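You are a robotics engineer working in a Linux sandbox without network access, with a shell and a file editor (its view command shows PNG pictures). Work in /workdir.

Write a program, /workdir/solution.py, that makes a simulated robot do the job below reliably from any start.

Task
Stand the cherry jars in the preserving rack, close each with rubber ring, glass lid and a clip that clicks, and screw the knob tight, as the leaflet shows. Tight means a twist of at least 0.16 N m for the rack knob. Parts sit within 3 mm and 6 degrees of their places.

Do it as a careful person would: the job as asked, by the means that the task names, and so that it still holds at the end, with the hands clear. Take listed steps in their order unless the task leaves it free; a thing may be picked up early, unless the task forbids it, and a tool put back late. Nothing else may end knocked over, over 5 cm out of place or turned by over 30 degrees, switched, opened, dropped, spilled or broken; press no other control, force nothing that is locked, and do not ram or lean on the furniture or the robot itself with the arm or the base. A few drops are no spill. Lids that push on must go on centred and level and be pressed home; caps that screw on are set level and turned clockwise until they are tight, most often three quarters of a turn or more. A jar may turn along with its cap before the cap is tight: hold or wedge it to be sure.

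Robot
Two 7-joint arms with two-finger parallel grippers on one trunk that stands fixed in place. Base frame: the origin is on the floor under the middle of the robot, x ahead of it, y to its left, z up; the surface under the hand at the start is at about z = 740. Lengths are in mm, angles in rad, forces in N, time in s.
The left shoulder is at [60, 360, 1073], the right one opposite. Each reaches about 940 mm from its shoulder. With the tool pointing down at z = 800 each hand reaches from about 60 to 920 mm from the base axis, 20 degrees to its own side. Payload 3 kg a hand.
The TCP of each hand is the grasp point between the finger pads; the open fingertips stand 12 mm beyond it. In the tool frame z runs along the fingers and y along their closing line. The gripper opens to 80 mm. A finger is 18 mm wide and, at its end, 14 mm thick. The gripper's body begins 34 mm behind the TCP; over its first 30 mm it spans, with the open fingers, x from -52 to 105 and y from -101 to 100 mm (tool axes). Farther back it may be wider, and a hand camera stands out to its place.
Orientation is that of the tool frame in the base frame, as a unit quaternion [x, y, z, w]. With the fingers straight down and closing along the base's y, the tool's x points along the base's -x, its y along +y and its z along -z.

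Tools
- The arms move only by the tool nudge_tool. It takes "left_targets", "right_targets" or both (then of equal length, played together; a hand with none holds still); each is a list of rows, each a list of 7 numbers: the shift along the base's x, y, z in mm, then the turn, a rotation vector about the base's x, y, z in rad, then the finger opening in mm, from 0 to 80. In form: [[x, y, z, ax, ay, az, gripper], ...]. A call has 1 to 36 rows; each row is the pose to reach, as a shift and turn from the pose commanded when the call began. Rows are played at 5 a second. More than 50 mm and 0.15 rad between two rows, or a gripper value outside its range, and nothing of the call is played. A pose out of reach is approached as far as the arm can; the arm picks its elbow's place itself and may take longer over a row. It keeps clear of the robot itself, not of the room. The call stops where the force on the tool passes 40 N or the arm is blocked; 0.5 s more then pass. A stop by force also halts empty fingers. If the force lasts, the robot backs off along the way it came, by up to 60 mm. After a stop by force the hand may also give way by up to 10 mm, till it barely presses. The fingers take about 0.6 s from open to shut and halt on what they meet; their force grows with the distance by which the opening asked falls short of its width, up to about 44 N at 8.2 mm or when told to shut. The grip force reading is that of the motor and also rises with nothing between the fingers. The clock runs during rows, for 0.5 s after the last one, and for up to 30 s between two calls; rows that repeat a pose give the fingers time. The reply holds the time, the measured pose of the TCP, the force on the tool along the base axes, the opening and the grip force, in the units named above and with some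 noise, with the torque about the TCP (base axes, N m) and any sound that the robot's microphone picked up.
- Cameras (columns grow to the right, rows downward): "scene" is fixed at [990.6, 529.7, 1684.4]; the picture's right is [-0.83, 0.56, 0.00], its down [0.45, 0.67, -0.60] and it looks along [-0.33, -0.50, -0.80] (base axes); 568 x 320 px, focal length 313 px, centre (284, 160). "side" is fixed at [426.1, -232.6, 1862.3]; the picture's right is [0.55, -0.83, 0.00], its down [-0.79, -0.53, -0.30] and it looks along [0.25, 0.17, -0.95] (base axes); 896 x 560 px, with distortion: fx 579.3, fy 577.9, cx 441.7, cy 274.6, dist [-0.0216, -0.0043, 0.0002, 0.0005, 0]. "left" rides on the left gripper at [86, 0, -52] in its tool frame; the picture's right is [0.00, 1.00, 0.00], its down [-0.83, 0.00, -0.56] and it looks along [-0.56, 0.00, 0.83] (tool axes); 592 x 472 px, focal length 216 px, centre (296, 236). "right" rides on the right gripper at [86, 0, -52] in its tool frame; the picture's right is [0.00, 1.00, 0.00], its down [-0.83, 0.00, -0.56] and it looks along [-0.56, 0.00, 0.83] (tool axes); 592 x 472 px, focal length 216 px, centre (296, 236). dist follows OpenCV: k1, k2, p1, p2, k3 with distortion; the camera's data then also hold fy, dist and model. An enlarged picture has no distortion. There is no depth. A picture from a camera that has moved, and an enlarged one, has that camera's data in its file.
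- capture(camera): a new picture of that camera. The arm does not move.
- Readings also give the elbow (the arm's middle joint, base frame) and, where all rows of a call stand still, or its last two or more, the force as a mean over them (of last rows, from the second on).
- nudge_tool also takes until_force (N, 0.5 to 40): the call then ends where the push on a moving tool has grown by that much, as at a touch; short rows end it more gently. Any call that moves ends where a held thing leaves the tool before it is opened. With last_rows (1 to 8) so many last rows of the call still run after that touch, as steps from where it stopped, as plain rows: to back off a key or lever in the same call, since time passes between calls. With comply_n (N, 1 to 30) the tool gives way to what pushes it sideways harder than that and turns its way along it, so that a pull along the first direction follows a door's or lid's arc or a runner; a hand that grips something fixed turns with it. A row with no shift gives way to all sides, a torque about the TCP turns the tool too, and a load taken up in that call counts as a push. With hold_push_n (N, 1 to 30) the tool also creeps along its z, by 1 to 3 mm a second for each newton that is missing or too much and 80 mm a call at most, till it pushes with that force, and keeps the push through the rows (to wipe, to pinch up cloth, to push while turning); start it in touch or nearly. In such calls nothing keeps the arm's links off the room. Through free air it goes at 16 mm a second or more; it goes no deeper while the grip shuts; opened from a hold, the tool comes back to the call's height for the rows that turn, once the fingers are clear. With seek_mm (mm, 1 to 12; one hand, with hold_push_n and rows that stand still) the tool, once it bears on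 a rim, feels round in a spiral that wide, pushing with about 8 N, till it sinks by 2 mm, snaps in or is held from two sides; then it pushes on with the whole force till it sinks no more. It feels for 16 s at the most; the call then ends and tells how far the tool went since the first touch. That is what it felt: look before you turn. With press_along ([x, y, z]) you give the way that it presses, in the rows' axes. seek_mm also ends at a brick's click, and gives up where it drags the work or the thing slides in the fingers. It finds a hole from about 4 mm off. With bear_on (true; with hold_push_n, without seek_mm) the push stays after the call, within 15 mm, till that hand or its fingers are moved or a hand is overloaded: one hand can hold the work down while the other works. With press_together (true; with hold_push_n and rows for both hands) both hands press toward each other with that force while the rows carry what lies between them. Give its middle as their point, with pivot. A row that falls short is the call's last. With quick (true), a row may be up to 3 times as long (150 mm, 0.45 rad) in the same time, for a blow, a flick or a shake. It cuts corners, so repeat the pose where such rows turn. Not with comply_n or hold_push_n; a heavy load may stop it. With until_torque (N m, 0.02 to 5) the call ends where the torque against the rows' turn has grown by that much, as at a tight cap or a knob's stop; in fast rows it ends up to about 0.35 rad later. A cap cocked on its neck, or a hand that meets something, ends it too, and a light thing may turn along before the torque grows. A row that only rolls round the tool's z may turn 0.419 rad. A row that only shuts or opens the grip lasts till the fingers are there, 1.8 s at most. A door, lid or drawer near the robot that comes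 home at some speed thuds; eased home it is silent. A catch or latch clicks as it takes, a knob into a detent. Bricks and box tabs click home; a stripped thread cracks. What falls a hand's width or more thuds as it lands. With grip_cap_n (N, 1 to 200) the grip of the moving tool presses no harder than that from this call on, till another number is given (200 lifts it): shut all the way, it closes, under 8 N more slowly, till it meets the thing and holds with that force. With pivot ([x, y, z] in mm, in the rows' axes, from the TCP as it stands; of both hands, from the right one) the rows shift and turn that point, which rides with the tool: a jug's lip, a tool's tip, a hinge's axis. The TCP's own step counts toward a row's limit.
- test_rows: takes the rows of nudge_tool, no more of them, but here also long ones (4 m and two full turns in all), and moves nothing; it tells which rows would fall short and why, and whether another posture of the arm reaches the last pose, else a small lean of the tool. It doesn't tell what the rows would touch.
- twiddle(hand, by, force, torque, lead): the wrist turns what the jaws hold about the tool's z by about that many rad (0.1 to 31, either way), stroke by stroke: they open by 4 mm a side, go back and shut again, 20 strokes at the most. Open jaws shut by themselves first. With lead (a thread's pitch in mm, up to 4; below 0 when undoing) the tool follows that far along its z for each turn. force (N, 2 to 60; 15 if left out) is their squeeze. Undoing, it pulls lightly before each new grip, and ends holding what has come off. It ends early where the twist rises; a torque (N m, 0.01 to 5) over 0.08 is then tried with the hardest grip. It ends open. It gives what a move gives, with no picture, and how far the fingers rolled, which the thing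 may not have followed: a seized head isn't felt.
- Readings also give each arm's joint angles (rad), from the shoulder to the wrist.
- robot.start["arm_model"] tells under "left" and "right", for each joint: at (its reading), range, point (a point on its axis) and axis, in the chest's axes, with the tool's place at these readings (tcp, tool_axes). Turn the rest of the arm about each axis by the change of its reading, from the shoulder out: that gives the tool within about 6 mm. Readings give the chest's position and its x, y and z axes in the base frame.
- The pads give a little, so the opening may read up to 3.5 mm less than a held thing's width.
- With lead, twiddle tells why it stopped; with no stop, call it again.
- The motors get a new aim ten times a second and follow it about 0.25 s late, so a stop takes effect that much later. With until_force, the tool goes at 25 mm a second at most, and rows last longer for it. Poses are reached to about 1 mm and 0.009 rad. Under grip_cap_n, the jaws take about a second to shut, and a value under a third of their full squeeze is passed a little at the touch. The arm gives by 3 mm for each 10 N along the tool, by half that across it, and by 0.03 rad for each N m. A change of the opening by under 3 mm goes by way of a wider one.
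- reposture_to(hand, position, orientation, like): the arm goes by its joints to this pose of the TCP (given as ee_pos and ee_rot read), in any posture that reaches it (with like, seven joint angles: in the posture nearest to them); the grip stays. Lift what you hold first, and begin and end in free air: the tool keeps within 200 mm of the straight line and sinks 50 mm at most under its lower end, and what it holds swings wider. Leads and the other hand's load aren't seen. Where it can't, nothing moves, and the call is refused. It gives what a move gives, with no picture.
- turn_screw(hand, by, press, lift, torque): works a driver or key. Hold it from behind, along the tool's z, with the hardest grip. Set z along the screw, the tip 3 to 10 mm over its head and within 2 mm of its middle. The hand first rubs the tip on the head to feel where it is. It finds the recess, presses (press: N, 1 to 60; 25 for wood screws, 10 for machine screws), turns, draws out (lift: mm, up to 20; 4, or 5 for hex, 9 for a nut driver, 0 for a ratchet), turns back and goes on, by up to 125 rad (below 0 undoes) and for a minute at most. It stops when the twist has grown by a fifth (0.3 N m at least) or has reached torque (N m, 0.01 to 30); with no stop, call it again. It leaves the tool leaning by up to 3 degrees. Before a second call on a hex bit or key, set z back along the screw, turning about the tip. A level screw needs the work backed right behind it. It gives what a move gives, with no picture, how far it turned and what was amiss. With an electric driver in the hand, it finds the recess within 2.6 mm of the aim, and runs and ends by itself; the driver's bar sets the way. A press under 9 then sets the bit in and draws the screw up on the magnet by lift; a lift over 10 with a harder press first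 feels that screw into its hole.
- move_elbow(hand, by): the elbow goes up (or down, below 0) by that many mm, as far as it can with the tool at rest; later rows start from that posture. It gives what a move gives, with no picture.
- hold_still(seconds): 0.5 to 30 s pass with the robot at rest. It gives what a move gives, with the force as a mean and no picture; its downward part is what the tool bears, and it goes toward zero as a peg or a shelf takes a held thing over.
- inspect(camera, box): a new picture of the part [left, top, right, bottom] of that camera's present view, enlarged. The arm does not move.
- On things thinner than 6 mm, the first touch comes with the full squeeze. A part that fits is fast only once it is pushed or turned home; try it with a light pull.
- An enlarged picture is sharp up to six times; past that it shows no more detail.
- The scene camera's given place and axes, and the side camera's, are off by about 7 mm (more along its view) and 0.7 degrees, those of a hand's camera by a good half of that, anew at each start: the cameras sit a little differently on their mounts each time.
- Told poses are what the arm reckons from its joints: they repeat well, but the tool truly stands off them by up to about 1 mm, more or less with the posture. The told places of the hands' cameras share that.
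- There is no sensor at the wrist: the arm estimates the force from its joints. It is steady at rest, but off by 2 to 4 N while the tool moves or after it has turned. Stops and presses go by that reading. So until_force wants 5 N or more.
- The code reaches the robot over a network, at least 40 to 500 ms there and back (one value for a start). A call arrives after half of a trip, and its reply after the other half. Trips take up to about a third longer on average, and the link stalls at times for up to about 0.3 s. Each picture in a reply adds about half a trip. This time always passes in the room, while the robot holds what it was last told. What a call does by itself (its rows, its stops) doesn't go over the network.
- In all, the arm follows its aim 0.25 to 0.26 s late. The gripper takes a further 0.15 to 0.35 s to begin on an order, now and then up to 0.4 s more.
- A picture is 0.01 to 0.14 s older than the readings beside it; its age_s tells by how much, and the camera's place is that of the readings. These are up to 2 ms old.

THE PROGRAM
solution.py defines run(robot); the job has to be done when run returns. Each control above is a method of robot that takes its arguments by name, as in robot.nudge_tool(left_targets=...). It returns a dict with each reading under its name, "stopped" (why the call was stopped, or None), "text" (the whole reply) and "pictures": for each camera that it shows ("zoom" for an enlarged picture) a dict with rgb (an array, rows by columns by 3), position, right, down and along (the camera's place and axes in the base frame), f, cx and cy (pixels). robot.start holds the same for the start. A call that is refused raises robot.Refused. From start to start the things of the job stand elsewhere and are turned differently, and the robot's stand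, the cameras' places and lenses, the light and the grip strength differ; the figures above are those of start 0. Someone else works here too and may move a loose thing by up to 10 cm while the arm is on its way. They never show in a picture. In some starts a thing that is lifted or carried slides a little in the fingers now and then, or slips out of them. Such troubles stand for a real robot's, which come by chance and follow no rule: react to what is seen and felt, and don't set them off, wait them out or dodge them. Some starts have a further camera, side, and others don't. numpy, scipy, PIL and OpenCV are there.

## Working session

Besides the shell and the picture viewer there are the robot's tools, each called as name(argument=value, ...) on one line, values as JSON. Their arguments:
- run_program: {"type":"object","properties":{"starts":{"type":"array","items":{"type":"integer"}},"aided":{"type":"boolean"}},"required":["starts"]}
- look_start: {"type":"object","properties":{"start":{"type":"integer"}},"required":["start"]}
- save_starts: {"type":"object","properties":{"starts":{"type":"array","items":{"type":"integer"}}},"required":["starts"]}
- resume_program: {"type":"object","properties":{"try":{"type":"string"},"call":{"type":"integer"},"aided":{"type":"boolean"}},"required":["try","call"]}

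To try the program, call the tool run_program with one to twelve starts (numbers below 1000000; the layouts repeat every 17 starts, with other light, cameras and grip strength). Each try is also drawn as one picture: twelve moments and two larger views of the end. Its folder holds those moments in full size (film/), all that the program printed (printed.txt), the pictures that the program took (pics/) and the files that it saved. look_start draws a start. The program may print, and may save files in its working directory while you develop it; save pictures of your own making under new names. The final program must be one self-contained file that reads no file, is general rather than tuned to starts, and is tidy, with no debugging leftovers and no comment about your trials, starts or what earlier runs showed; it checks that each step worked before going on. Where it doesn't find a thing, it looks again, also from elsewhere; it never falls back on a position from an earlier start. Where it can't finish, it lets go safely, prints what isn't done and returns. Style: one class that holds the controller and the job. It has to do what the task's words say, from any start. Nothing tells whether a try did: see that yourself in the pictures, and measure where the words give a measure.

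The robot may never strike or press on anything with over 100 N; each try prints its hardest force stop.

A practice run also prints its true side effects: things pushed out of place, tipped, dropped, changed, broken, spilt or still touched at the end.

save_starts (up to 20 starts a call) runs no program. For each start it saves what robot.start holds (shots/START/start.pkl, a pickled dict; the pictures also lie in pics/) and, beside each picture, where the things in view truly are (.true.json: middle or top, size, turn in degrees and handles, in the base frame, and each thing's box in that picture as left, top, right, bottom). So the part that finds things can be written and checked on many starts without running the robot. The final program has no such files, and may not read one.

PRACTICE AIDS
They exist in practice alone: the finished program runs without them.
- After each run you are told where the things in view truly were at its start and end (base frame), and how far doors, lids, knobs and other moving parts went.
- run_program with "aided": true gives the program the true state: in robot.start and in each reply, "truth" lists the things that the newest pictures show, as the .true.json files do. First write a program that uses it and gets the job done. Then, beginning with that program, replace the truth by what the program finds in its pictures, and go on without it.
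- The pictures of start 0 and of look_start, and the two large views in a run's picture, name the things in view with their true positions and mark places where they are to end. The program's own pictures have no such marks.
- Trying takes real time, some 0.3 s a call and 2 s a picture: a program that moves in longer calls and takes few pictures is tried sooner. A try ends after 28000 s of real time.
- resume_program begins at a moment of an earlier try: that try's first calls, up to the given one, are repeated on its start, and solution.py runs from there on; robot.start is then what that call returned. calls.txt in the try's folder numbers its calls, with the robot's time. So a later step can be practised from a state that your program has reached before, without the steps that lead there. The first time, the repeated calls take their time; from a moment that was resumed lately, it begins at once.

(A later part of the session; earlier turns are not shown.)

```bash
cd /workdir/dev; cat head.py
```

```text
"""Stands four cherry jars in the preserving rack, closes them and screws the knob tight.

Lengths are in mm and angles in rad. A pose is a 4 x 4 matrix. A part's own frame has its origin
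under the middle of its foot and z up; a clip's x runs along it, a ring's x toward its tab.
"""
import itertools
import math
from functools import partial
from types import SimpleNamespace as Record

import cv2
import numpy as np
from numpy.linalg import inv, norm
from scipy.ndimage import gaussian_filter1d
from scipy.spatial.transform import Rotation

TABLE = 740.0
TABLE_HALF = np.array([359.0, 649.0])
RAILS = 16.0                      # height of the rails on which the rings lie
CLEAR = TABLE + 175               # nothing but the leaflet stands this high
REACH = 708.0                     # from the shoulder to the wrist
RACK_ROOM = 188.0                 # from the middle of a full rack to where a hand fits beside it
SIDES = {'left': 1, 'right': -1}
STATIONS = ((540, 430), (680, 230), (520, 40))
STEPS = ('jar', 'ring', 'lid', 'clip', 'knob')
ON_TABLE = ('jar', 'lid', 'clip', 'knob')
STACK = (0, 85, 85, 91, 108)      # height of what stands on a seat after each step
FULL = [4, 4, 4, 4]
FAINT = 0.03                      # contrast per pixel of an edge that counts half

# tips: height above the part's foot of the fingertips in the grip; match: how well its outline must fit a picture
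# seated, home, rim: heights above the table of its foot in place, of its foot or the fingertips once it cannot
# miss that place, and of the edge that it must pass on the way
PARTS = {
    'jar': Record(radius=28, height=81, tips=42.5, width=51, opening=70, force=30, match=0.4, seated=4, home=10, rim=17),
    'ring': Record(radius=28, height=3, tips=-1, width=54.5, opening=70, force=15, match=0.55, seated=76, home=78.4, rim=85),
    'lid': Record(radius=28, height=12, tips=1.5, width=55, opening=70, force=20, match=0.5, seated=79, home=82, rim=85),
    'clip': Record(radius=33, height=42, tips=32.5, width=13, opening=28, force=40, match=0.42, seated=64.5, home=76, rim=91),
    'knob': Record(radius=17, height=42, tips=19, width=32.5, opening=52, force=30, match=0.42, seated=134.5, home=148, rim=147),
    'rack': Record(radius=100, height=147, tips=112, width=9, opening=40, force=40, match=0.38),
}
# A part on its side is a kind of its own, with its origin under its middle and its x toward its top.
# To be stood up it is gripped at x = ahead, with the tool at the pitch lean.
LYING = {
    'lying jar': Record(standing='jar', radius=48, height=54, tips=18, ahead=10, lean=-0.39, match=0.36),
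    'lying clip': Record(standing='clip', radius=39, height=12.2, tips=1.5, ahead=24, lean=-0.39),
    'lying knob': Record(standing='knob', radius=26, height=32.4, tips=9, ahead=12, lean=-0.48),
}
PARTS.update({kind: Record(**{**vars(PARTS[part.standing]), **vars(part)}) for kind, part in LYING.items()})
LONG = ('clip', *LYING)


# ---------------------------------------------------------------------------------------- poses

def pose(position=(0, 0, 0), turn=(0, 0, 0)):
    matrix = np.eye(4)
    matrix[:3, :3] = Rotation.from_rotvec(turn).as_matrix()
    matrix[:3, 3] = position
    return matrix


def upright(x, y, z, yaw=0.0):
    return pose((x, y, z), (0, 0, yaw))


def hand_pose(x, y, z, yaw=0.0, pitch=0.0):
    """The tool pointing down; a pitch below 0 leans it back toward its camera."""
    return upright(x, y, z, yaw) @ pose(turn=(0, np.pi + pitch, 0))


def raised(matrix, by):
    return pose((0, 0, by)) @ matrix


def moved(matrix, points):
    return np.asarray(points, float) @ matrix[:3, :3].T + matrix[:3, 3]


def turn_of(matrix):
    return Rotation.from_matrix(matrix[:3, :3]).as_rotvec()


def yaw_of(matrix):
    return math.atan2(-matrix[0, 1], matrix[1, 1])


def tilt_of(matrix):
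    return math.acos(min(1.0, abs(matrix[2, 2])))


def apart(a, b):
    return norm(a[:2, 3] - b[:2, 3])


def beside(points, pillars):
    """The level distance of each point from each upright cylinder (x, y, radius, top)."""
    return norm(points[:, None, :2] - pillars[:, :2], axis=2) - pillars[:, 2]


def angle_between(a, b):
    return norm(turn_of(inv(a) @ b))


def wrapped(angle, period=2 * np.pi):
    return (angle + period / 2) % period - period / 2


def on_rails(place):
    return place[2, 3] > TABLE + RAILS / 2


def shoulder(hand):
    return np.array([60.0, 360 * SIDES[hand], 1073])


def arm_of(hand, tool):
    """The line from the wrist to the shoulder, and the direction across the plane in which the arm bends."""
    back = shoulder(hand) - moved(tool, (0, 0, -207))
    across = np.cross(back, tool[:3, 2]) / norm(np.cross(back, tool[:3, 2]))
    return back - 88 * np.cross(tool[:3, 2], across), across


def bearing(hand, tool):
    x, y, _ = tool[:3, 3] - shoulder(hand)
    return math.atan2(y, x)


def twist(hand, tool):
    """The tool's yaw against the arm's direction, counted so that it never passes the wrist's stop."""
    middle = -0.8 * SIDES[hand]
    return middle + wrapped(yaw_of(tool) - bearing(hand, tool) - middle)


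def swing(hand, a, b):
    """How far the tool turns about the vertical on its way from a to b."""
    return twist(hand, b) + bearing(hand, b) - twist(hand, a) - bearing(hand, a)


def between(hand, a, b, share):
    """The tool's pose on its way from a to b."""
    first, last = (upright(*matrix[:3, 3], yaw_of(matrix)) for matrix in (a, b))
    lean = inv(first) @ a
    frame = upright(*(a[:3, 3] + share * (b[:3, 3] - a[:3, 3])), yaw_of(a) + share * swing(hand, a, b))
    return frame @ pose(turn=share * turn_of(inv(last) @ b @ inv(lean))) @ lean


def changed(place, change, pivot):
    """A pose after a shift and a turn in the axes of pivot, which is given in the pose's own frame."""
    return place @ pivot @ pose(change[:3], change[3:]) @ inv(pivot)


# ---------------------------------------------------------------------------------------- shapes

def box(x, y, z):
    return np.array(list(itertools.product(x, y, z)), float)


def circle(radius, z, corners=48):
    angle = (np.arange(corners) + 0.5) * 2 * np.pi / corners
    return np.stack([radius * np.cos(angle), radius * np.sin(angle), np.full(corners, z)], 1)


def band(inner, outer, z):
    """Points that fill a flat ring."""
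    points = patch((-outer, outer), (-outer, outer), z)
    radius = norm(points[:, :2], axis=1)
    return points[(radius >= inner) & (radius <= outer)]


def patch(x, y, z, step=1.5):
    """Points that fill a flat rectangle."""
    return box(np.arange(x[0], x[1] + 0.1, step), np.arange(y[0], y[1] + 0.1, step), [z])


def toppled(kind):
    """The pose of a part's own frame in the frame that it has when it lies."""
    part = PARTS[kind]
    return pose((-PARTS[part.standing].height / 2, 0, part.height / 2), (0, np.pi / 2, 0)) @ upright(0, 0, 0, np.pi / 2)


def forms_of(kind):
    """The kinds as which a part may be found: standing and, if it can topple, lying."""
    standing = LYING[kind].standing if kind in LYING else kind
    return [standing] + [form for form, part in LYING.items() if part.standing == standing]


def hull_of(kind):
    part = PARTS[kind]
    if kind in LYING:
        return moved(toppled(kind), hull_of(part.standing))
    if kind == 'clip':
        return box((-33, -11, 11, 33), (-6, 6), (0, part.height))
    if kind == 'knob':
        return np.vstack([circle(9, 0, 16), circle(part.radius, 20, 16), circle(part.radius, part.height, 16)])
    return np.vstack([circle(part.radius, 0, 16), circle(part.radius, part.height, 16)])


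def finger_points(opening):
    depths = np.vstack([box((-9, 9), (0, 7, 15), (-5, 12)), box((-10, 10), (14, 28), [-22])])
    return np.vstack([(depths + [0, opening / 2, 0]) * [1, side, 1] for side in (-1, 1)])


SEATS = circle(65, 0, 4)
TABLE_TOP = box(*zip(-TABLE_HALF, TABLE_HALF), [0])[[0, 1, 3, 2]]
LEAFLET = np.vstack([box((-3, 208), (-216, 216), [0]), box([102], (-216, 216), [294])])
LEAFLET_SLOPE = 0.36
HAND_BODY = np.vstack([patch((-21, 21), (-101, 102), -34, 10.5), patch((-52, -28), (-16, 16), -48, 8), patch((33, 105), (-24, 24), -42, 12),
                       box((-30, 30), (-101, 101), [-90]), *[circle(55, z, 16) for z in (-110, -190, -260)]])
FOREARM = box((0, 75, 150), (-85, 0, 85), [0])    # middles of balls that cover the wrist and the forearm's end


# An outline is a list of edge points with their directions, in the part's frame, as seen from an eye.

def line(a, b):
    a, b = np.array(a, float), np.array(b, float)
    count = max(1, round(norm(b - a)))
    share = (np.arange(count)[:, None] + 0.5) / count
    return np.hstack([a + share * (b - a), np.tile((b - a) / norm(b - a), (count, 1))])


def chain(corners):
    return np.vstack([line(a, b) for a, b in zip(corners, corners[1:])])


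def loop(corners):
    return chain([*corners, corners[0]])


def arc(eye, radius, z, side=1):
    """The half of a circle that is near the eye (side 1) or far from it (side -1)."""
    edges = loop(circle(radius, z))
    return edges[side * edges[:, :2] @ eye[:2] >= 0.15 * radius * norm(eye[:2])]


def silhouette(eye, *rings):
    """The outline of the convex body around some points."""
    corners = np.vstack(rings)
    rays = corners - eye
    flat = Rotation.align_vectors([[0, 0, 1]], [rays.mean(0)])[0].apply(rays)
    return loop(corners[cv2.convexHull((flat[:, :2] / flat[:, 2:]).astype(np.float32), returnPoints=False)[:, 0]])


def finger_outline(eye, view):
    edges = []
    for side in (-1, 1):
        y = lambda depth: side * (view.opening / 2 + depth)
        edges += [line((8.56, y(9.63), 8), (8.56, y(9.63), -3.8)), line((8.56, y(14.65), 7), (8.56, y(14.65), -3.8)),
                  line((7, y(3), 12), (7, y(12.6), 12)), line((-8.56, y(2.5), -4.84), (-8.56, y(8.1), -4.84))]
    return np.vstack(edges)


def table_outline(eye, view):
    return loop(TABLE_TOP)[::6]


def jar_outline(eye, view):
    return np.vstack([silhouette(eye, circle(22.7, 3), circle(22.7, 64.8), circle(18, 69.8)),
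                      silhouette(eye, circle(23, 0), circle(26, 3), circle(26, 66.7)),
                      silhouette(eye, circle(27.9, 66.7), circle(27.9, 72)),
                      silhouette(eye, circle(21.4, 72), circle(21.4, 77.8), circle(19.6, 80.9)),
                      arc(eye, 22.7, 64.8), loop(circle(18, 69.8)), loop(circle(18.4, 80.9))])


def ring_outline(eye, view):
    return np.vstack([silhouette(eye, circle(27.25, 0), circle(27.8, 0.55), circle(27.8, 2.4), circle(27.25, 2.95)),
                      arc(eye, 21.9, 2.95), arc(eye, 22, 0, -1)])


def lid_outline(eye, view):
    return silhouette(eye, circle(27.55, 0), circle(27.9, 0.35), circle(27.9, 10.8), circle(26.9, 11.75))


def clip_outline(eye, view):
    half = [(7.75, 42.2), (7.75, 27.8), (12.9, 27.8), (30.45, 32.1), (30.45, 6.5), (33.2, 0)]
    shape = [(-x, z) for x, z in half[::-1]] + half
    return np.vstack([chain([(x, y, z) for x, z in shape]) for y in (-6.1, 6.1)]
                     + [line((x, -6.1, z), (x, 6.1, z)) for x, z in shape if z > 30])


def knob_outline(eye, view):
    head = silhouette(eye, circle(9.9, 14, 8), circle(17.2, 19.1, 8), circle(17.2, 35.6, 8), circle(12.35, 41.6, 8))
    top, foot = loop(circle(12.35, 41.6, 8)), silhouette(eye, circle(9, 0), circle(9, 12))
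    passing = foot[:, :2] + (eye[:2] - foot[:, :2]) * (19.1 - foot[:, 2:3]) / max(eye[2], 20)
    return np.vstack([head, top[:len(top) * (eye[2] > 45)], foot[(foot[:, 2] < 12) & (norm(passing, axis=1) > 17.2)]])


def stud_outline(eye, view):
    return np.vstack([silhouette(eye, circle(8, 130), circle(8, 134)), arc(eye, 8, 134), loop(circle(3, 146)),
                      silhouette(eye, circle(3.95, 134), circle(3.95, 145), circle(3, 146))])


def collar_outline(eye, view):
    return np.vstack([silhouette(eye, circle(30.2, 4), circle(30.2, 16.8)), arc(eye, 28.8, 16.8), arc(eye, 26.5, 4, -1)])


def rack_outline(eye, view):
    return np.vstack([silhouette(eye, circle(100, 0), circle(100, 4))]
                     + [collar_outline(eye - seat, view) + [*seat, 0, 0, 0] for seat in SEATS])


def lying_outline(kind, eye, view):
    frame = toppled(kind)
    edges = OUTLINES[LYING[kind].standing](moved(inv(frame), eye), view)
    return np.hstack([moved(frame, edges[:, :3]), edges[:, 3:] @ frame[:3, :3].T])


OUTLINES = {'jar': jar_outline, 'ring': ring_outline, 'lid': lid_outline, 'clip': clip_outline, 'knob': knob_outline,
            'rack': rack_outline, 'stud': stud_outline, **{kind: partial(lying_outline, kind) for kind in LYING}}


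# A pattern is a colour, points that have it, points beside them that lack it, and the turns to try in degrees.

def clip_points(y):
    return [patch((-30, -9), y, 30), patch((9, 30), y, 30), patch((-6, 6), y, 42), patch((-30, -30), y, 14), patch((30, 30), y, 14)]


def leaflet_points(y):
    return [patch((LEAFLET_SLOPE * z - 3, LEAFLET_SLOPE * z + 3), y, z, 3) for z in (20, 80, 140, 200)]


PATTERNS = {
    'leaflet': ('grey', leaflet_points((-205, 205)) + [patch((3, 12), (-205, 205), 0, 3)],
                leaflet_points((-260, -220)) + leaflet_points((220, 260)) + [patch((-12, -3), (-205, 205), 0, 3)], range(-20, 21, 2)),
    'rack': ('grey', [band(70, 98, 4)], [band(103, 120, 4)], [0]),
    'jar': ('cherry', [band(0, 21, z) for z in (10, 35, 60)], [band(32, 42, z) for z in (10, 60)], [0]),
    'ring': ('rubber', [band(22.5, 27, 2)], [band(0, 18, 2), band(31, 36, 2)], [0]),
    'lid': ('green', [band(0, 26, 8)], [band(32, 40, 8)], [0]),
    'clip': ('steel', clip_points((-3, 3)), clip_points((-16, -12)) + clip_points((12, 16))
             + [patch((-46, -40), (-6, 6), 30), patch((40, 46), (-6, 6), 30)], range(0, 180, 10)),
    'knob': ('brown', [band(0, 14, z) for z in (22, 38)], [band(23, 32, 30)], [0]),
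    'lying jar': ('cherry', [patch((-34, 26), (-19, 19), 27)], [band(48, 58, 27), patch((-30, 30), (32, 40), 27), patch((-30, 30), (-40, -32), 27)],
                  range(0, 360, 20)),
    'lying clip': ('steel', [patch((-20, 10), (y, y), 6) for y in (-30, 30)] + [patch((9, 9), (-30, 30), 6), patch((12, 21), (-7, 7), 6, 4.5)],
                   [patch((-20, -2), (-20, 20), 6, 3), band(42, 48, 6)], range(0, 360, 15)),
    'lying knob': ('brown', [patch((-2, 18), (-13, 13), 16), patch((-18, -2), (-7, 7), 16)], [band(29, 38, 16)], range(0, 360, 20)),
}


# ---------------------------------------------------------------------------------------- pictures

def project(view, points, place=np.eye(4)):
    seen = moved(inv(view.camera) @ place, points)
    return view.centre + view.f * seen[..., :2] / np.maximum(seen[..., 2:], 1.0)


def sample(image, pixels):
    return cv2.remap(image, np.clip(pixels, -9e3, 9e3).astype(np.float32), None, cv2.INTER_LINEAR)


def covered(view, points, place):
    """The part of the picture that a convex body covers."""
    corners = np.clip(project(view, points, place), -9e3, 9e3).astype(np.int32)
    return cv2.fillConvexPoly(np.zeros_like(view.clear), cv2.convexHull(corners), 1.0)


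def hide(view, points, place):
    view.clear *= 1 - covered(view, points, place)


def hide_gripper(view):
    hide(view, box((-22, 22), (-101, 101), (-60, -33)), view.tool)
    for side in (-1, 1):
        y = lambda *depths: [side * (view.opening / 2 + depth) for depth in depths]
        hide(view, box((-9, 9), y(0, 15.3), (-6, 12.5)), view.tool)
        hide(view, np.vstack([box((-10, 10), y(7, 18), [-4]), box((-10, 10), y(12, 29), (-34, -20))]), view.tool)


def chroma(rgb):
    logs = np.log(rgb.astype(np.float32) + 8)
    return logs[..., ::2] - logs[..., 1:2]


def develop(view, wood):
    """Adds what edges are found in, and how much each pixel looks like each material, given the table's colour."""
    r, g, b = cv2.split(view.rgb.astype(np.float32))
    light = (r + g + b) / 3
    channels = np.dstack([light, 2 * (r - math.exp(wood[0]) * g), 2 * (b - math.exp(wood[1]) * g)])
    view.contrast = channels / (cv2.GaussianBlur(light, (0, 0), 12) + 30)[..., None]
    red, blue = cv2.split(chroma(cv2.GaussianBlur(view.rgb, (0, 0), 0.6)) - wood)
    ramp = lambda value, none, full: np.clip((value - none) / (full - none), 0, 1).astype(np.float32)
    around = cv2.medianBlur(view.rgb, 35)
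    brighter = np.log((light + 20) / (around.mean(2) + 20))
    unlike = np.maximum(brighter, -0.45 * brighter) + 1.5 * norm(chroma(view.rgb) - chroma(around), axis=2)
    view.colours = {
        'steel': ramp(unlike, 0.15, 0.5) * ramp(red + blue, -0.3, -0.2) * ramp(red, 0.4, 0.25),
        'green': ramp(red + blue, -0.1, -0.28),
        'grey': ramp(blue - red, 0.02, 0.32) * ramp(red + blue, -0.25, -0.15) * ramp(red, 0.06, 0),
        'cherry': ramp(red + 2 * blue, 0.25, 0.6) * ramp(red, 0.05, 0.2) * ramp(blue, -0.05, 0.08) * ramp(g, 85, 55),
        'rubber': ramp(red, 0.25, 0.7) * ramp(r, 45, 90),
        'brown': np.sqrt(ramp(red - 0.5 * blue, 0.1, 0.8)) * ramp(red - 3 * blue, -0.1, 0.1) * ramp(red, 1.1, 0.8),
    }


def search(views, kind, low, high, count, foot=0.0):
    """The places (score, pose) in an area where the pictures best show a kind of thing."""
    colour, inside, outside, turns = PATTERNS[kind]
    inside, outside = np.vstack(inside), np.vstack(outside)
    points = np.vstack([inside, outside])
    weights = np.r_[np.full(len(inside), 1 / len(inside)), np.full(len(outside), -1 / len(outside))]
    size = norm(points[:, :2], axis=1).max()
    cell = 3.0 if size < 150 else 6.0
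    rim = int(size / cell) + 2
    x, y = np.meshgrid(*[np.arange(a - rim * cell, b + rim * cell, cell) for a, b in zip(low, high)], indexing='ij')
    scores = np.zeros((len(turns), *x.shape))
    for z in np.unique(points[:, 2]):
        spots, total, trust = np.dstack([x, y, np.full_like(x, TABLE + foot + z)]), 0.0, 1e-6
        for view in views:
            pixels, rays = project(view, spots), spots - view.camera[:3, 3]
            weight = sample(view.clear, pixels) * (rays[..., 2] / norm(rays, axis=2)) ** 4
            total, trust = total + weight * sample(view.colours[colour], pixels), trust + weight
        layer, level = (total / trust).astype(np.float32), points[:, 2] == z
        for score, turn in zip(scores, turns):
            cells = np.round(moved(upright(0, 0, 0, math.radians(turn)), points[level])[:, :2] / cell).astype(int) + rim
            kernel = np.zeros((2 * rim + 1,) * 2, np.float32)
            np.add.at(kernel, tuple(cells.T), weights[level])
            score += cv2.filter2D(layer, -1, kernel)
    x, y, score, best = (values[rim:-rim, rim:-rim] for values in (x, y, scores.max(0), scores.argmax(0)))
    found = []
    while len(found) < count and score.max() > 0.07:
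        at = np.unravel_index(score.argmax(), score.shape)
        found.append((float(score[at]), upright(x[at], y[at], TABLE + foot, math.radians(turns[best[at]]))))
        score[np.hypot(x - x[at], y - y[at]) < max(45, 0.8 * size)] = 0
    return found


def edge_pixels(view, edges, place, pivot):
    """Where the edge points show, their normals there, and how a change of the pose shifts them."""
    pixels = project(view, edges[:, :3], place)
    along = project(view, edges[:, :3] + 0.1 * edges[:, 3:], place) - pixels
    normals = along[:, ::-1] * [-1, 1] / np.maximum(norm(along, axis=1, keepdims=True), 1e-9)
    slopes = [project(view, edges[:, :3], changed(place, step, pivot)) - pixels for step in np.eye(6) / 1000]
    return pixels, normals, 1000 * np.stack(slopes, -1)


def scan(views, outline, place, pivot, reach, count):
    """The changes of the pose within reach that lay the most edge points on edges, the grid's steps and their size in pixels."""
    outlines = [outline(moved(inv(place), view.camera[:3, 3]), view) for view in views]
    outlines = [edges[::len(edges) // 300 + 1] for edges in outlines]
    sights = [edge_pixels(view, edges, place, pivot) for view, edges in zip(views, outlines)]
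    speed = np.max([np.median(norm(slopes, axis=1), axis=0) for _, _, slopes in sights], 0)
    grain = 2.0
    while np.prod(2 * np.round(reach * speed / grain) + 1) > 12000:
        grain *= 1.2
    counts = np.round(reach * speed / grain).astype(int)
    steps = reach / np.maximum(counts, 1)
    cells = np.stack(np.meshgrid(*[np.arange(-n, n + 1) for n in counts]), -1).reshape(-1, 6)
    grid = cells * steps
    turns, score = Rotation.from_rotvec(grid[:, 3:]).as_matrix(), np.zeros(len(grid))
    for view, edges, (_, normals, _) in zip(views, outlines, sights):
        smooth = cv2.GaussianBlur(view.contrast, (0, 0), 1.3)
        gx, gy = (cv2.Sobel(smooth, -1, dx, 1 - dx, scale=1 / 8) for dx in (1, 0))
        sector = np.round(np.arctan2(normals[:, 1], normals[:, 0]) * 12 / np.pi).astype(int) % 12
        for k in np.unique(sector):
            c, s = math.cos(k * np.pi / 12), math.sin(k * np.pi / 12)
            strength = np.maximum(norm(c * gx + s * gy, axis=2) - 1.5 * norm(c * gy - s * gx, axis=2), 0)
            strength = cv2.dilate(strength / (strength + FAINT) * view.clear, np.ones((2 * int(grain / 2) + 1,) * 2))
            points = moved(inv(pivot), edges[sector == k, :3]) @ turns.transpose(0, 2, 1) + grid[:, None, :3]
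            score += sample(cv2.GaussianBlur(strength, (0, 0), grain / 3), project(view, points, place @ pivot)).sum(1)
    changes = []
    while len(changes) < count and score.max() >= 0:
        changes.append(grid[score.argmax()])
        score[np.abs(cells - cells[score.argmax()]).max(1) <= 3] = -1
    return changes, steps, grain


def nearest_edges(view, pixels, normals, width):
    """For each point, how far along its normal the likeliest edge lies, and how much that edge counts."""
    offsets = np.arange(-12, 12.1, 0.5)
    across = pixels[:, None] + offsets[:, None] * normals[:, None]
    profile = np.mean([sample(view.contrast, across + k * normals[:, None, ::-1] * [-1, 1]) for k in range(-2, 3)], 0)
    slope = 2 * norm(gaussian_filter1d(profile, 2.0, axis=1, order=1), axis=2)
    before, here, after = slope[:, :-2], slope[:, 1:-1], slope[:, 2:]
    merit = (here > before) * (here >= after) * here / (here + FAINT) / (1 + (offsets[1:-1] / width) ** 2)
    best = np.arange(len(merit)), merit.argmax(1)
    bend = np.maximum(2 * here[best] - before[best] - after[best], 1e-6)
    gap = offsets[1:-1][best[1]] + 0.25 * np.clip((after[best] - before[best]) / bend, -1, 1)
    return gap, merit[best] / (1 + (gap / width) ** 2)


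def refine(views, outline, place, pivot, spread, change):
    """Draws an outline onto the nearest edges. Returns how well it then matches (0 to 1) and the change of the pose."""
    prior = 20 / np.maximum(spread, 1e-6) ** 2
    for width in (6, 4, 3, 2, 2, 2, 2, 2):
        at = changed(place, change, pivot)
        matrix, pull, weights = np.diag(prior), -prior * change, []
        for view in views:
            pixels, normals, slopes = edge_pixels(view, outline(moved(inv(at), view.camera[:3, 3]), view), at, pivot)
            seen = sample(view.clear, pixels[None])[0] > 0.99
            gap, weight = nearest_edges(view, pixels, normals, width)
            rows = np.einsum('ni,nij->nj', normals, slopes)
            matrix += rows.T @ (rows * (weight * seen)[:, None])
            pull += rows.T @ (weight * seen * gap)
            weights.extend(weight[seen])
        change = change + np.linalg.solve(matrix, pull)
    return float(sum(weights) / max(len(weights), 45 * len(views))), change


def fit(views, outline, place, spread, pivot=np.eye(4), tries=6):
    """How well (0 to 1) and at which pose near place an outline matches the pictures.

    spread is how far the pose may be off along and about the axes of pivot.
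    """
    spread = np.array(spread, float)
    changes, steps, grain = scan(views, outline, place, pivot, spread, tries)
    if grain > 5:
        changes = [change + scan(views, outline, changed(place, change, pivot), pivot, np.minimum(1.5 * steps, spread), 1)[0][0]
                   for change in changes]
    results = [refine(views, outline, place, pivot, spread, change) for change in changes + [np.zeros(6)] * (tries > 1)]
    match, change = max(results, key=lambda result: result[0] - 0.03 * norm(result[1] / (spread + 1e-6)))
    return match, changed(place, change, pivot)


def recognise(views, kinds, place):
    """The best (match, pose, kind) for a part on the table near a place. In doubt it is taken to be turned like that place."""
    found = []
    for kind in kinds:
        middle, roll = pose((0, 0, PARTS[kind].height / 2)), 0.4 * (kind == 'lying knob')
        rough = [fit(views, OUTLINES[kind], upright(*place[:2, 3], TABLE, yaw), (18, 18, 0, roll, 0, 0.27), middle, tries=1)
                 for yaw in yaw_of(place) + np.radians(range(0, 360, 30))]
        for _, start in rough[:1] + sorted(rough[1:], key=lambda item: -item[0])[:2]:
            match, at = fit(views, OUTLINES[kind], start, (4, 4, 0.5, roll, 0, 0.1), middle, tries=3)
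            found.append((match, upright(*(at @ middle)[:2, 3], TABLE, math.atan2(at[1, 0], at[0, 0])), kind))
    return max(found, key=lambda item: item[0] + 0.05 * (angle_between(item[1], place) < 0.3))


def nearest(views, place, count):
    return sorted(views, key=lambda view: apart(view.camera, place))[:count]


def toward_tab(view, place):
    """A ring's pose, turned so that its x points to the tab: the one short stretch outside the ring that has its colour."""
    ring, outside = (sample(view.rgb, project(view, circle(radius, 3, 180), place)[None])[0] for radius in (25, 32.5))
    unlike = norm(chroma(outside) - chroma(ring), axis=1) + 0.5 * np.abs(np.log((outside.mean(1) + 20) / (ring.mean(1) + 20)))
    unlike = gaussian_filter1d(np.minimum(unlike, 0.5), 2, mode='wrap')
    x, y, _ = circle(1, 0, 180)[np.argmax(np.minimum(np.roll(unlike, 9), np.roll(unlike, -9)) - 2 * unlike)]
    return place @ upright(0, 0, 0, math.atan2(y, x))


def camera_pose(picture):
    axes = np.array([picture['right'], picture['down'], picture['along']]).T
    return pose(picture['position'], Rotation.from_matrix(axes).as_rotvec())
```

```bash
cd /workdir/dev; sed -n 262,450p job.py
```

```text
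        pivot = inv(place) @ upright(*moved(view.tool, (0, 0, 6)), yaw_of(view.tool))
        spread = (4, 0.5, 8, 0.09, 0.15, 0.02) if kind in ('ring', 'lid') else (1, 0.5, 9, 0.005, 0.01, 0.02)
        match, found = fit([view], OUTLINES[kind], place, spread, pivot)
        if match >= PARTS[kind].match:
            self.load.place = inv(view.tool) @ found
        return match >= PARTS[kind].match

    def find_seat(self, kind, seat):
        """Measures the seat under the load, by the rack or by what is already there. Tells whether it is in sight."""
        below = STEPS[STEPS.index(kind) - 1] if kind in ('ring', 'lid', 'clip') else 'rack'
        self.rack[2, 3] = TABLE
        place = self.rack if below == 'rack' else self.seat_pose(below, seat)
        if below == 'rack':
            view = self.look(moved(self.seat_pose(kind, seat), circle(85 if kind == 'jar' else 38, 0)))
            hide_gripper(view)
        else:
            view = self.look_at(below, place, 14)
        hide(view, hull_of(kind) * [1.05, 1.05, 1], view.tool @ self.load.place)
        spread = (9, 9, 0.5, 0, 0, 0.05) if kind == 'jar' else (9, 9, 2.5, 0, 0, 0)
        match, found = fit([view], OUTLINES['stud' if kind == 'knob' else below], place, spread)
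        if match >= PARTS[below].match:
            self.rack = found @ inv(place) @ self.rack
        return match >= PARTS[below].match

    def find_fitted(self, kind, seat):
        """Lifts the empty hand off a seat and looks at the part there. Returns its pose, and whether that is its place."""
        part, place, yaw = PARTS[kind], self.seat_pose(kind, seat), yaw_of(self.aim[self.hand])
        expected = upright(*place[:3, 3], yaw + np.pi / 2)
        lean, turn = 0.16 * (kind in ('ring', 'lid')), {'clip': 0.15, 'knob': 0.4}.get(kind, 0)
        for height in (18, 45, 75):
            self.go(raised(self.hold_pose(kind, place, yaw), part.height - part.tips + height), guard=12)
            view = self.look_at(kind, place, 14)
            for over in (0, 6, 12):
                match, found = fit([view], OUTLINES[kind], raised(expected, over), (6, 6, 4, lean, lean, turn))
                if match >= part.match + 0.08:
                    return found, apart(found, place) < 4.5 and found[2, 3] < place[2, 3] + 2.2 and tilt_of(found) < 0.06
        raise RuntimeError(f'the {kind} is not on its seat')

    # ------------------------------------------------------------------ planning

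    def open_seats(self, kind):
        if kind == 'knob':
            return [] if self.tight else [0]
        return [seat for seat, layers in enumerate(self.layers) if layers <= STEPS.index(kind)]

    def seat_pose(self, kind, seat, rack=None):
        rack = self.rack if rack is None else rack
        return raised(rack if kind == 'knob' else rack @ pose(SEATS[seat]), PARTS[kind].seated)

    def pillars(self, without=None, layers=None, rack=None):
        """Upright cylinders (x, y, radius, top) around all things but one, with the rack as it is or as it might be."""
        rack, things = self.rack if rack is None else rack, [(place, 48, 0) for place in self.board]
        if rack is not without:
            things += [(rack, 100, 17), (rack, 8, 147)]
            things += [(rack @ pose(seat), 30, STACK[count]) for seat, count in zip(SEATS, layers or self.layers)]
        for kind, places in self.loose.items():
            spots, radius = ([-23, 0, 23], 12) if kind == 'clip' else ([0], PARTS[kind].radius)
            things += [(place @ pose((x, 0, 0)), radius, PARTS[kind].height) for place in places for x in spots if place is not without]
        return np.array([(*place[:2, 3], radius, place[2, 3] + height) for place, radius, height in things]).reshape(-1, 4)

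    def leaflet_gap(self, points):
        x, y, z = moved(inv(self.leaflet), points).T
        return np.max([LEAFLET_SLOPE * z - x, np.abs(y) - LEAFLET[:, 1].max(), z - LEAFLET[:, 2].max()], 0).min()

    def gap(self, points, pillars):
        gaps = np.hypot(beside(points, pillars).clip(0), (points[:, 2:] - pillars[:, 3]).clip(0))
        return min(gaps.min(initial=999), self.leaflet_gap(points))

    def effort(self, hand, tool, opening, pillars, slack=0):
        """How awkward a pose is for a hand, or infinity if it is out of reach or too near something.

        The arm's reach and room are only estimates; slack is by how much a pose may strain them.
        """
        arm, across = arm_of(hand, tool)
        stretch, out, turn = norm(arm), norm((moved(tool, (0, 0, -207)) - shoulder(hand))[:2]), twist(hand, tool)
        if stretch > REACH + slack or out < 280 or not -3.35 < turn * SIDES[hand] < 1.8:
            return math.inf
        body, forearm = moved(tool, HAND_BODY), shoulder(hand) - arm + FOREARM[:, :2] @ [arm / stretch, across]
        hand_gap, table_gap = self.gap(np.vstack([body, moved(tool, finger_points(opening))]), pillars), body[:, 2].min() - TABLE - 5
        arm_gap = min(self.gap(forearm, pillars), forearm[:, 2].min() - TABLE) - 52
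        strain = max(0, stretch - REACH, (3 - arm_gap) / 1.5)
        if min(hand_gap, table_gap) < 3 or strain > slack:
            return math.inf
        failures = sum(apart(tool, other) < 25 and angle_between(tool, other) < 0.3 for other in self.failed)
        return (10 * turn ** 2 + 100 * tilt_of(tool) + 0.15 * sum(max(0, 22 - gap) ** 2 for gap in (min(hand_gap, arm_gap), table_gap))
                + 0.4 * max(0, stretch - 670) + 50 * strain + 40 * failures)

    def ranked(self, hand, tools, opening, pillars, slack=0):
        ways = [(self.effort(hand, tool, opening, pillars, slack), tool) for tool in tools]
        return sorted((way for way in ways if way[0] < math.inf), key=lambda way: way[0])

    def hold_pose(self, kind, place, yaw, pitch=0.0):
        """The tool's pose when it grips an upright part, with the middle of the fingertips' pads on the part's axis."""
        height = PARTS[kind].tips + 6 * math.cos(pitch) + 7 * abs(math.sin(pitch))
        return hand_pose(*place[:2, 3], place[2, 3] + height, yaw, pitch) @ pose((0, 0, -6))

    def grasps(self, hand, kind, place, any_way=False, layers=None):
        """The ways (effort, tool pose) to grip a part: those from which it can be fitted or stood up, or any way at all."""
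        yaw, pillars, pitches = yaw_of(place), self.pillars(place, layers), (0,)
        if kind in LYING:
            yaws, pitches = yaw + np.radians([180] + [0] * any_way), (LYING[kind].lean,)
            place = place @ pose((LYING[kind].ahead, 0, 0))
        elif kind == 'clip':
            yaws = yaw + np.radians([90, 270] + [0, 180] * any_way)
        elif kind == 'knob':
            yaws = yaw + np.radians(range(0, 360, 15 if any_way else 45))
        elif kind == 'ring':
            # One finger comes down beside the tab, and both outside the rails.
            tab = wrapped(yaw - yaw_of(self.board[0]), np.pi) if on_rails(place) and self.board else None
            turns = [-0.65, 0.65] if tab is None else [side * 0.49 - tab / 2 for side in (-1, 1) if side * tab < 0.08]
            yaws = [yaw + turn + side * np.pi / 2 for turn in turns for side in (-1, 1)]
            pillars = pillars if tab is None else pillars[pillars[:, 3] > TABLE + RAILS + 8]
        else:
            yaws = np.radians(range(0, 360, 10))
        if any_way:
            pitches = (0, -0.12, -0.22, -0.3, -0.36, -0.44, -0.54, -0.64, 0.2, 0.35, 0.45, 0.55, 0.65)
        # Where there is no room to grip a long part squarely, the fingers come down askew and turn it as they shut.
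        for skew in (0, 0.2, 0.4) if any_way and kind in LONG else (0,):
            tools = [self.hold_pose(kind, place, yaw + turn, pitch) for yaw in yaws for turn in {skew, -skew} for pitch in pitches]
            if ways := self.ranked(hand, tools, PARTS[kind].opening, pillars, slack=8 * any_way):
                return ways
        return []

    def fittings(self, hand, kind, seat, rack=None):
        """The ways (effort, tool pose) to hold a part at its seat. Clips all lie the same way, clear of the rings' tabs."""
        place = self.seat_pose(kind, seat, rack)
        turns = {'ring': (90, 270), 'clip': (0, 180)}.get(kind, (0, 90, 180, 270))
        tools = [self.hold_pose(kind, place, yaw_of(place) + math.radians(turn)) for turn in turns]
        layers = [count * (kind == 'knob' or other != seat) for other, count in enumerate(self.layers)]
        return self.ranked(hand, tools, PARTS[kind].width + 8, self.pillars(None, layers, rack))

    def suits(self, rack, spare, shunned=()):
        """Whether a rack there, give or take spare mm, has its open seats in reach and keeps off the rings and other shunned places."""
        shunned = [*shunned, *filter(on_rails, [] if any(self.layers) else self.loose['ring'])]
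        return (all(apart(rack, place) > RACK_ROOM + spare for place in shunned)
                and all(any(self.fittings(hand, kind, seat, pose((shift, 0, 0)) @ rack) for hand in SIDES)
                        for kind in STEPS for seat in self.open_seats(kind) for shift in {spare, -spare}))

    def plan(self, kind):
        """The best (hand, part, grasp, seat) by which one hand can take a part to its seat, or None."""
        seats = {hand: {seat: ways[0][0] for seat in self.open_seats(kind) if (ways := self.fittings(hand, kind, seat))} for hand in SIDES}
        parts = {hand: {i: ways[0] for i, place in enumerate(self.loose[kind]) if (ways := self.grasps(hand, kind, place))} for hand in SIDES}
        choices = []
        for hand, other in itertools.permutations(SIDES):
            for (seat, seat_effort), (i, (effort, grasp)) in itertools.product(seats[hand].items(), parts[hand].items()):
                # What only this hand can do comes first, and far seats before the near ones that would hide them.
                cost = effort + 0.3 * seat_effort + 60 * (seat in seats[other]) + 30 * (i in parts[other]) + 15 * (hand != self.hand)
                choices.append((cost - 0.3 * self.seat_pose(kind, seat)[0, 3], hand, self.loose[kind][i], grasp, seat))
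        return min(choices, key=lambda choice: choice[0])[1:] if choices else None

    def find_spot(self, hand, kind, held, origin, drawback=lambda place: 0):
        """The tool's pose to stand a part, held like this, on a free spot that is near, handy and of little drawback, or None."""
        radius, pillars, spots = PARTS[kind].radius, self.pillars(origin), patch(*zip(-TABLE_HALF, TABLE_HALF), 0, 20)
        to_edge, spots = (TABLE_HALF - np.abs(spots[:, :2])).min(1) - radius, moved(self.table, spots)
        to_things = beside(spots, pillars).min(1, initial=999) - radius
        room, ample = np.minimum(to_edge / 2, to_things), 15 if kind == 'rack' else 35
        costs = 0.25 * norm(spots[:, :2] - origin[:2, 3], axis=1) + 5 * (ample - room).clip(0)
        turns = [yaw_of(origin)] if kind == 'rack' else np.radians(range(0, 360, 20))
        least, best = math.inf, None
        for cost, spot in sorted(zip(costs[room > 15], spots[room > 15]), key=lambda item: item[0]):
            if cost + 100 * tilt_of(held) < least and self.leaflet_gap([spot]) > radius + ample:
                for effort, tool in self.ranked(hand, [upright(*spot, turn) @ inv(held) for turn in turns], PARTS[kind].opening, pillars)[:2]:
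                    if cost + effort < least and (total := cost + effort + drawback(tool @ held)) < least:
                        least, best = total, tool
        return best

    # ------------------------------------------------------------------ handling

    def pick(self, hand, kind, place, grasp, any_way=False):
        """Looks at a part from just above it and grips it, unless the look calls for another grasp. Tells whether it did."""
        over = PARTS[kind].height - PARTS[kind].tips + 14
        self.use(hand)
        self.goal, self.opening[hand] = grasp, PARTS[kind].opening
        self.travel(grasp)
        self.go(raised(grasp, over), guard=10)
        ways = self.grasps(hand, kind, place, any_way) if self.find_part(kind, place) == kind else []
        tools = [tool for _, tool in ways if abs(tilt_of(tool) - tilt_of(grasp)) < 0.005 and angle_between(tool, grasp) < 0.4]
        if tools:
            self.take(kind, place, min(tools, key=lambda tool: angle_between(tool, grasp)))
        else:
            self.failed.append(grasp)
        return bool(tools)

    def take(self, kind, place, grasp):
        """Lowers the open fingers round a part, shuts them and checks the grip."""
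        part = PARTS[kind]
        over = part.height - part.tips + 4
        self.go(raised(grasp, over + 10))
        self.go(raised(grasp, over))
```

```bash
cd /workdir/dev; cat hooks.py t_resume.py; cat mounts.py; ls ../runs | tail -20; cat ../runs/031*/log.txt | head -60; ls ../runs/030_start105 | head; sed -n 28,60p ../runs/030_start105/calls.txt | cut -c1-260
```

```text
# ======================================================================= development hooks
import pickle, time, traceback
np.set_printoptions(suppress=True, precision=2, linewidth=250)
_LOG = open('log.txt', 'w'); _REC = []; _S = Record(n=0, pic=0, job=None, truth=None, last={})
def _p(*a): print(*a, file=_LOG, flush=True)
def _f(m): return f"{m[:3, 3].round(1)} y{math.degrees(yaw_of(m)):.1f} t{math.degrees(tilt_of(m)):.1f}"
class _Robot:
    def __init__(s, r): s.r = r; s.start = r.start; s.Refused = r.Refused
    def __getattr__(s, name):
        def call(**kw):
            r = getattr(s.r, name)(**kw); _S.n += 1
            if r.get('truth'): _S.truth = r['truth']
            if name in ('capture', 'inspect'): _S.pic = _S.n
            else:
                h = _S.job.hand
                extra = [l for l in r['text'].split('\n') if not l.startswith(('left_', 'right_', 'chest', 't:', 'truth', 'stopped', 'stops so far', 'left joints allow', 'right joints allow')) and l]
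                _p('   ', _S.n, name[:5], r['t'], h[0], r[h + '_ee_pos'], 'F', r[h + '_contact_force'], 'w', r[h + '_grip_width'], r[h + '_gripper_force'], 'J%.1f' % (r[h + '_joint angles'][0] - r[h + '_joint angles'][2]), r['stopped'] or '', *[e[:150] for e in extra])
            return r
        return call
_fit0, _look0 = fit, Canner.look
def _look(self, points=None):
    v = _look0(self, points); v.n = _S.pic; v.hand = self.hand; v.truth = _S.truth; _S.truth = None
    _REC.append(dict(what='look', n=v.n, hand=self.hand, f=v.f, centre=v.centre, tool=v.tool, camera=v.camera, opening=v.opening, wood=self.wood[self.hand], truth=v.truth, stack=list(_STACK),
                     load=self.load and (self.load.kind, self.load.place.copy()), layers=list(self.layers), png=cv2.imencode('.jpg', v.rgb, [1, 97, cv2.IMWRITE_JPEG_SAMPLING_FACTOR, cv2.IMWRITE_JPEG_SAMPLING_FACTOR_444])[1].tobytes()))
    return v
Canner.look = _look
def fit(views, outline, place, spread, *a, **k):
    q, P = _fit0(views, outline, place, spread, *a, **k); d = inv(place) @ P
    if spread[0] == 18: return q, P
    _REC.append(dict(what='fit', n=[v.n for v in views], outline=_name(outline), place=place.copy(), spread=spread, args=a, q=q, found=P.copy(), stack=list(_STACK), clear=[np.packbits(v.clear > .5) for v in views] and None))
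    _p('  fit', _STACK[-1], _name(outline), [v.n for v in views], f'q{q:.2f}', _f(P), 'd', d[:3, 3], np.degrees(turn_of(d)))
    return q, P
_STACK = []
_name = lambda o: getattr(o, '__name__', None) or o.args[0]
def _wrap(name):
    f = getattr(Canner, name)
    def g(self, *a, **k):
        _STACK.append(name); _p(name, *[_f(x) if isinstance(x, np.ndarray) and x.shape == (4, 4) else x for x in a if isinstance(x, (str, int, np.ndarray))])
        try: r = f(self, *a, **k)
        finally: _STACK.pop()
        if name == 'survey':
            _p('  table', _f(self.table), 'leaflet', _f(self.leaflet), 'rack', _f(self.rack))
            for kind, l in self.loose.items(): (l or kind in STEPS) and _p('  ', kind, *map(_f, l))
        if name == 'take' and EXTRA:
            _STACK.append('gripped'); self.look_at(self.load.kind, self.tool() @ self.load.place, 8); _STACK.pop()
        return r
    setattr(Canner, name, g)
EXTRA = False
for _n in ('calibrate', 'survey', 'pick', 'take', 'measure_load', 'set_down', 'fetch', 'shift_rack', 'find_seat', 'put_on', 'screw_tight', 'find_fitted', 'free_hand', 'stand_up'): _wrap(_n)
_rec0 = recognise
def recognise(views, kinds, place):
    r = _rec0(views, kinds, place); _p('  fit', _STACK[-1], 'recognise', r[2], f'q{r[0]:.2f}', _f(r[1])); return r
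_sb = Canner.setback
def _setback(self, t, e): _p('SETBACK', _S.n, e); print('setback', _S.n, str(e)[:110]); _sb(self, t, e)
Canner.setback = _setback
def run(robot):
    t = time.time(); _S.job = Canner(_Robot(robot))
    try: _S.job.run()
    except BaseException: _p('CRASH', traceback.format_exc()); print('CRASH'); raise
    finally:
        _p('END', _S.job.layers, _S.job.tight, 'calls', _S.n, 'sim', _S.job.reading['t'], 'real', round(time.time() - t)); pickle.dump(_REC, open('rec.pkl', 'wb'))


# ---- practice harness: takes up a resumed try with the given layers
def _resume(robot, layers, hand):
    r = _Robot(robot)
    start = dict(robot.start)
    start['pictures'] = {h: robot.capture(camera=h)['pictures'][h] for h in SIDES}
    start['left_joint angles'], start['right_joint angles'] = [0.099, -0.026, 0.131, 2.105, 0.005, 1.063, 0.229], [0.161, 0.171, 0.08, 1.948, -0.016, 1.023, 0.248]
    r.start = start
    job = _S.job = Canner(r); job.reading = robot.start
    job.layers, job.hand = list(layers), hand
    job.opening = {h: robot.start[h + '_grip_width'] for h in SIDES}
    s0 = job.survey; job.survey = lambda attempt: s0(attempt + 1)
    return job
def _go(job):
    t = time.time()
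    try: job.run()
    except BaseException: _p('CRASH', traceback.format_exc()); print('CRASH'); raise
    finally:
        _p('END', job.layers, job.tight, 'calls', _S.n, 'sim', job.reading['t'], 'real', round(time.time() - t)); pickle.dump(_REC, open('rec.pkl', 'wb'))
# offline: a run's camera mounts (fingers' offset in the camera) from its calibration zooms
import sys,json,glob,os,cv2,numpy as np
from core import *
d='/workdir/runs/'+sys.argv[1]
z=sorted(glob.glob(d+'/pics/*zoom.png'))[:4]
told=camera_pose(dict(position=[86,0,-52],right=[0,1,0],down=[-0.83,0,-0.56],along=[-0.56,0,0.83]))
out={}
for fs in (z[:2],z[2:]):
    views=[]
    for f,o in zip(fs,(14,70)):
        j=json.load(open(f[:-4]+'.json')); rgb=cv2.imread(f)[...,::-1].copy()
        v=Record(rgb=rgb,f=j['f'],centre=np.array([j['cx'],j['cy']])-.5,camera=told,opening=o,clear=np.zeros(rgb.shape[:2],np.float32)); v.clear[4:-4,4:-4]=1
        develop(v,np.array([.2,-.3],np.float32)); views.append(v)
    _,g=fit(views,finger_outline,np.eye(4),(15,15,15,0,0,0)); q,g=fit(views,finger_outline,g,(1,1,1,.008,.008,.008),tries=1)
    out['left' if j['position'][1]>0 else 'right']=(inv(g)@told).round(5).tolist(); print(q,file=sys.stderr)
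print('MOUNTS =',out)
028_start90
028_start91
028_start92
028_start93
028_start95
028_start99
029_start90
030_start100
030_start104
030_start105
030_start107
030_start109
030_start111
030_start113
030_start115
030_start116
030_start153
030_start171
030_start97
031_start105
t: 107.6
left_ee_pos: [628.3, 46.7, 804.6]
left_ee_rot: [0.033, 0.999, 0.0, 0.0]
left_contact_force: [-1.0, 1.2, -3.5]
left_ft_torque: [-0.21, -0.25, 0.12]
left_grip_width: 51.0
left_gripper_force: 23.7
left_joint angles: [0.459, 0.681, 0.047, 1.81, -0.051, 0.653, 0.469]
left_elbow: [294.1, 239.9, 1267.0]
right_ee_pos: [449.9, -559.8, 1149.8]
right_ee_rot: [0.001, 1.0, -0.001, 0.002]
right_contact_force: [0.0, 1.0, 1.2]
right_ft_torque: [-0.05, 0.07, -0.14]
right_grip_width: 69.7
right_gripper_force: 0.0
right_joint angles: [0.03, -0.426, -0.435, 2.265, -0.183, 1.269, -0.314]
right_elbow: [-2.
  fit x jar_outline [1] q0.53 [628.6  46.5 744.2] y-3.8 t0.3 d [ 0.31 -0.22 -5.89] [-0.29  0.17 -0.  ]
in tool [-0.31 -0.22 60.59] tilt 0.33773882219842394
    2 nudge 112.8 l [628.2, 45.5, 804.3] F [-1.1, -2.1, -3.5] w 60.5 0.0 J0.4 
  fit x jar_outline [3] q0.53 [628.4  47.2 745.1] y-3.8 t3.3 d [ 0.07  0.48 -4.95] [-3.22  0.44  0.  ]
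in tool [-0.13  1.36 59.28] tilt 3.251146917199196
    4 nudge 117.0 l [628.8, 47.1, 803.3] F [-1.1, -0.9, -3.9] w 66.0 0.0 J0.4 
  fit x jar_outline [5] q0.48 [627.6  47.1 746.6] y-3.7 t6.4 d [-0.73  0.34 -3.5 ] [-6.32  1.22  0.  ]
in tool [ 1.33  0.28 56.86] tilt 6.440154250374647
    6 nudge 120.7 l [628.6, 46.5, 824.9] F [0.4, -1.4, 0.2] w 66.6 0.5 J0.4 
  fit x jar_outline [7] q0.31 [619.7  48.2 750. ] y-3.8 t2.1 d [-8.65  0.89 -0.12] [-0.72  1.98  0.  ]
in tool [ 8.55  0.97 74.88] tilt 2.110703318468155
    8 nudge 124.5 l [628.1, 46.7, 864.6] F [1.1, -0.1, -0.3] w 66.3 0.0 J0.4 
  fit x jar_outline [9] q0.22 [627.   46.8 750.6] y-3.8 t0.5 d [-1.3   0.05  0.45] [ 0.01  0.49 -0.  ]
in tool [  0.82   0.28 113.76] tilt 0.493711358387446
calls.txt
film
film.png
pics
printed.txt
solution.py
28 75.7 s inspect
29 78.0 s nudge_tool
30 79.2 s nudge_tool
31 82.1 s nudge_tool
32 83.7 s nudge_tool
33 86.3 s nudge_tool
34 90.2 s nudge_tool
35 90.6 s inspect
36 97.7 s nudge_tool
37 98.0 s inspect
38 99.4 s inspect
39 103.4 s nudge_tool
40 104.7 s nudge_tool
41 107.6 s nudge_tool
42 109.1 s nudge_tool
43 112.0 s nudge_tool
44 112.3 s inspect
45 117.7 s nudge_tool
46 117.9 s inspect
47 123.5 s nudge_tool
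48 123.7 s inspect
49 128.2 s nudge_tool
50 131.3 s nudge_tool
51 131.6 s capture
52 133.9 s nudge_tool
53 134.1 s capture
54 136.4 s nudge_tool
55 136.7 s capture
56 140.1 s nudge_tool
57 142.0 s nudge_tool
58 142.2 s capture
59 145.4 s nudge_tool
60 145.6 s capture
```

```bash
cd /workdir/dev; tail -32 ../runs/031_start105/solution.py
```

```text
# ---- practice harness: takes up a resumed try with the given layers
def _resume(robot, layers, hand):
    r = _Robot(robot)
    start = dict(robot.start)
    start['pictures'] = {h: robot.capture(camera=h)['pictures'][h] for h in SIDES}
    start['left_joint angles'], start['right_joint angles'] = [0.099, -0.026, 0.131, 2.105, 0.005, 1.063, 0.229], [0.161, 0.171, 0.08, 1.948, -0.016, 1.023, 0.248]
    r.start = start
    job = _S.job = Canner(r); job.reading = robot.start
    job.layers, job.hand = list(layers), hand
    job.opening = {h: robot.start[h + '_grip_width'] for h in SIDES}
    s0 = job.survey; job.survey = lambda attempt: s0(attempt + 1)
    return job
def _go(job):
    t = time.time()
    try: job.run()
    except BaseException: _p('CRASH', traceback.format_exc()); print('CRASH'); raise
    finally:
        _p('END', job.layers, job.tight, 'calls', _S.n, 'sim', job.reading['t'], 'real', round(time.time() - t)); pickle.dump(_REC, open('rec.pkl', 'wb'))
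MOUNTS = {'right': [[0.00202, -0.829, -0.55924, 86.26128], [1.0, 0.00131, 0.00166, -0.03337], [-0.00064, -0.55925, 0.829, -56.45176], [0.0, 0.0, 0.0, 1.0]], 'left': [[0.00231, -0.82907, -0.55914, 86.93446], [0.99999, 0.00324, -0.00068, 0.28816], [0.00238, -0.55913, 0.82908, -57.05417], [0.0, 0.0, 0.0, 1.0]]}
def run(robot):
    job = _resume(robot, [0, 0, 0, 0], 'left'); job.mount = {h: np.array(m) for h, m in MOUNTS.items()}
    job.opening['left'] = 0
    _p(robot.start['text'][:600])
    jar = job.tool() @ inv(job.hold_pose('jar', np.eye(4), 0))
    def see():
        v = job.look_at('jar', jar, 14); q, P = fit([v], OUTLINES['jar'], jar, (6, 6, 8, .05, .05, 0)); _p('in tool', (inv(v.tool) @ P)[:3, 3], 'tilt', np.degrees(tilt_of(P)))
    _STACK.append('x'); see()
    w = job.width(); job.grip(w + 10); see()
    job.grip(w + 15); see()
    job.go(raised(job.aim['left'], 20)); see()
    job.go(raised(job.aim['left'], 40)); see()
```

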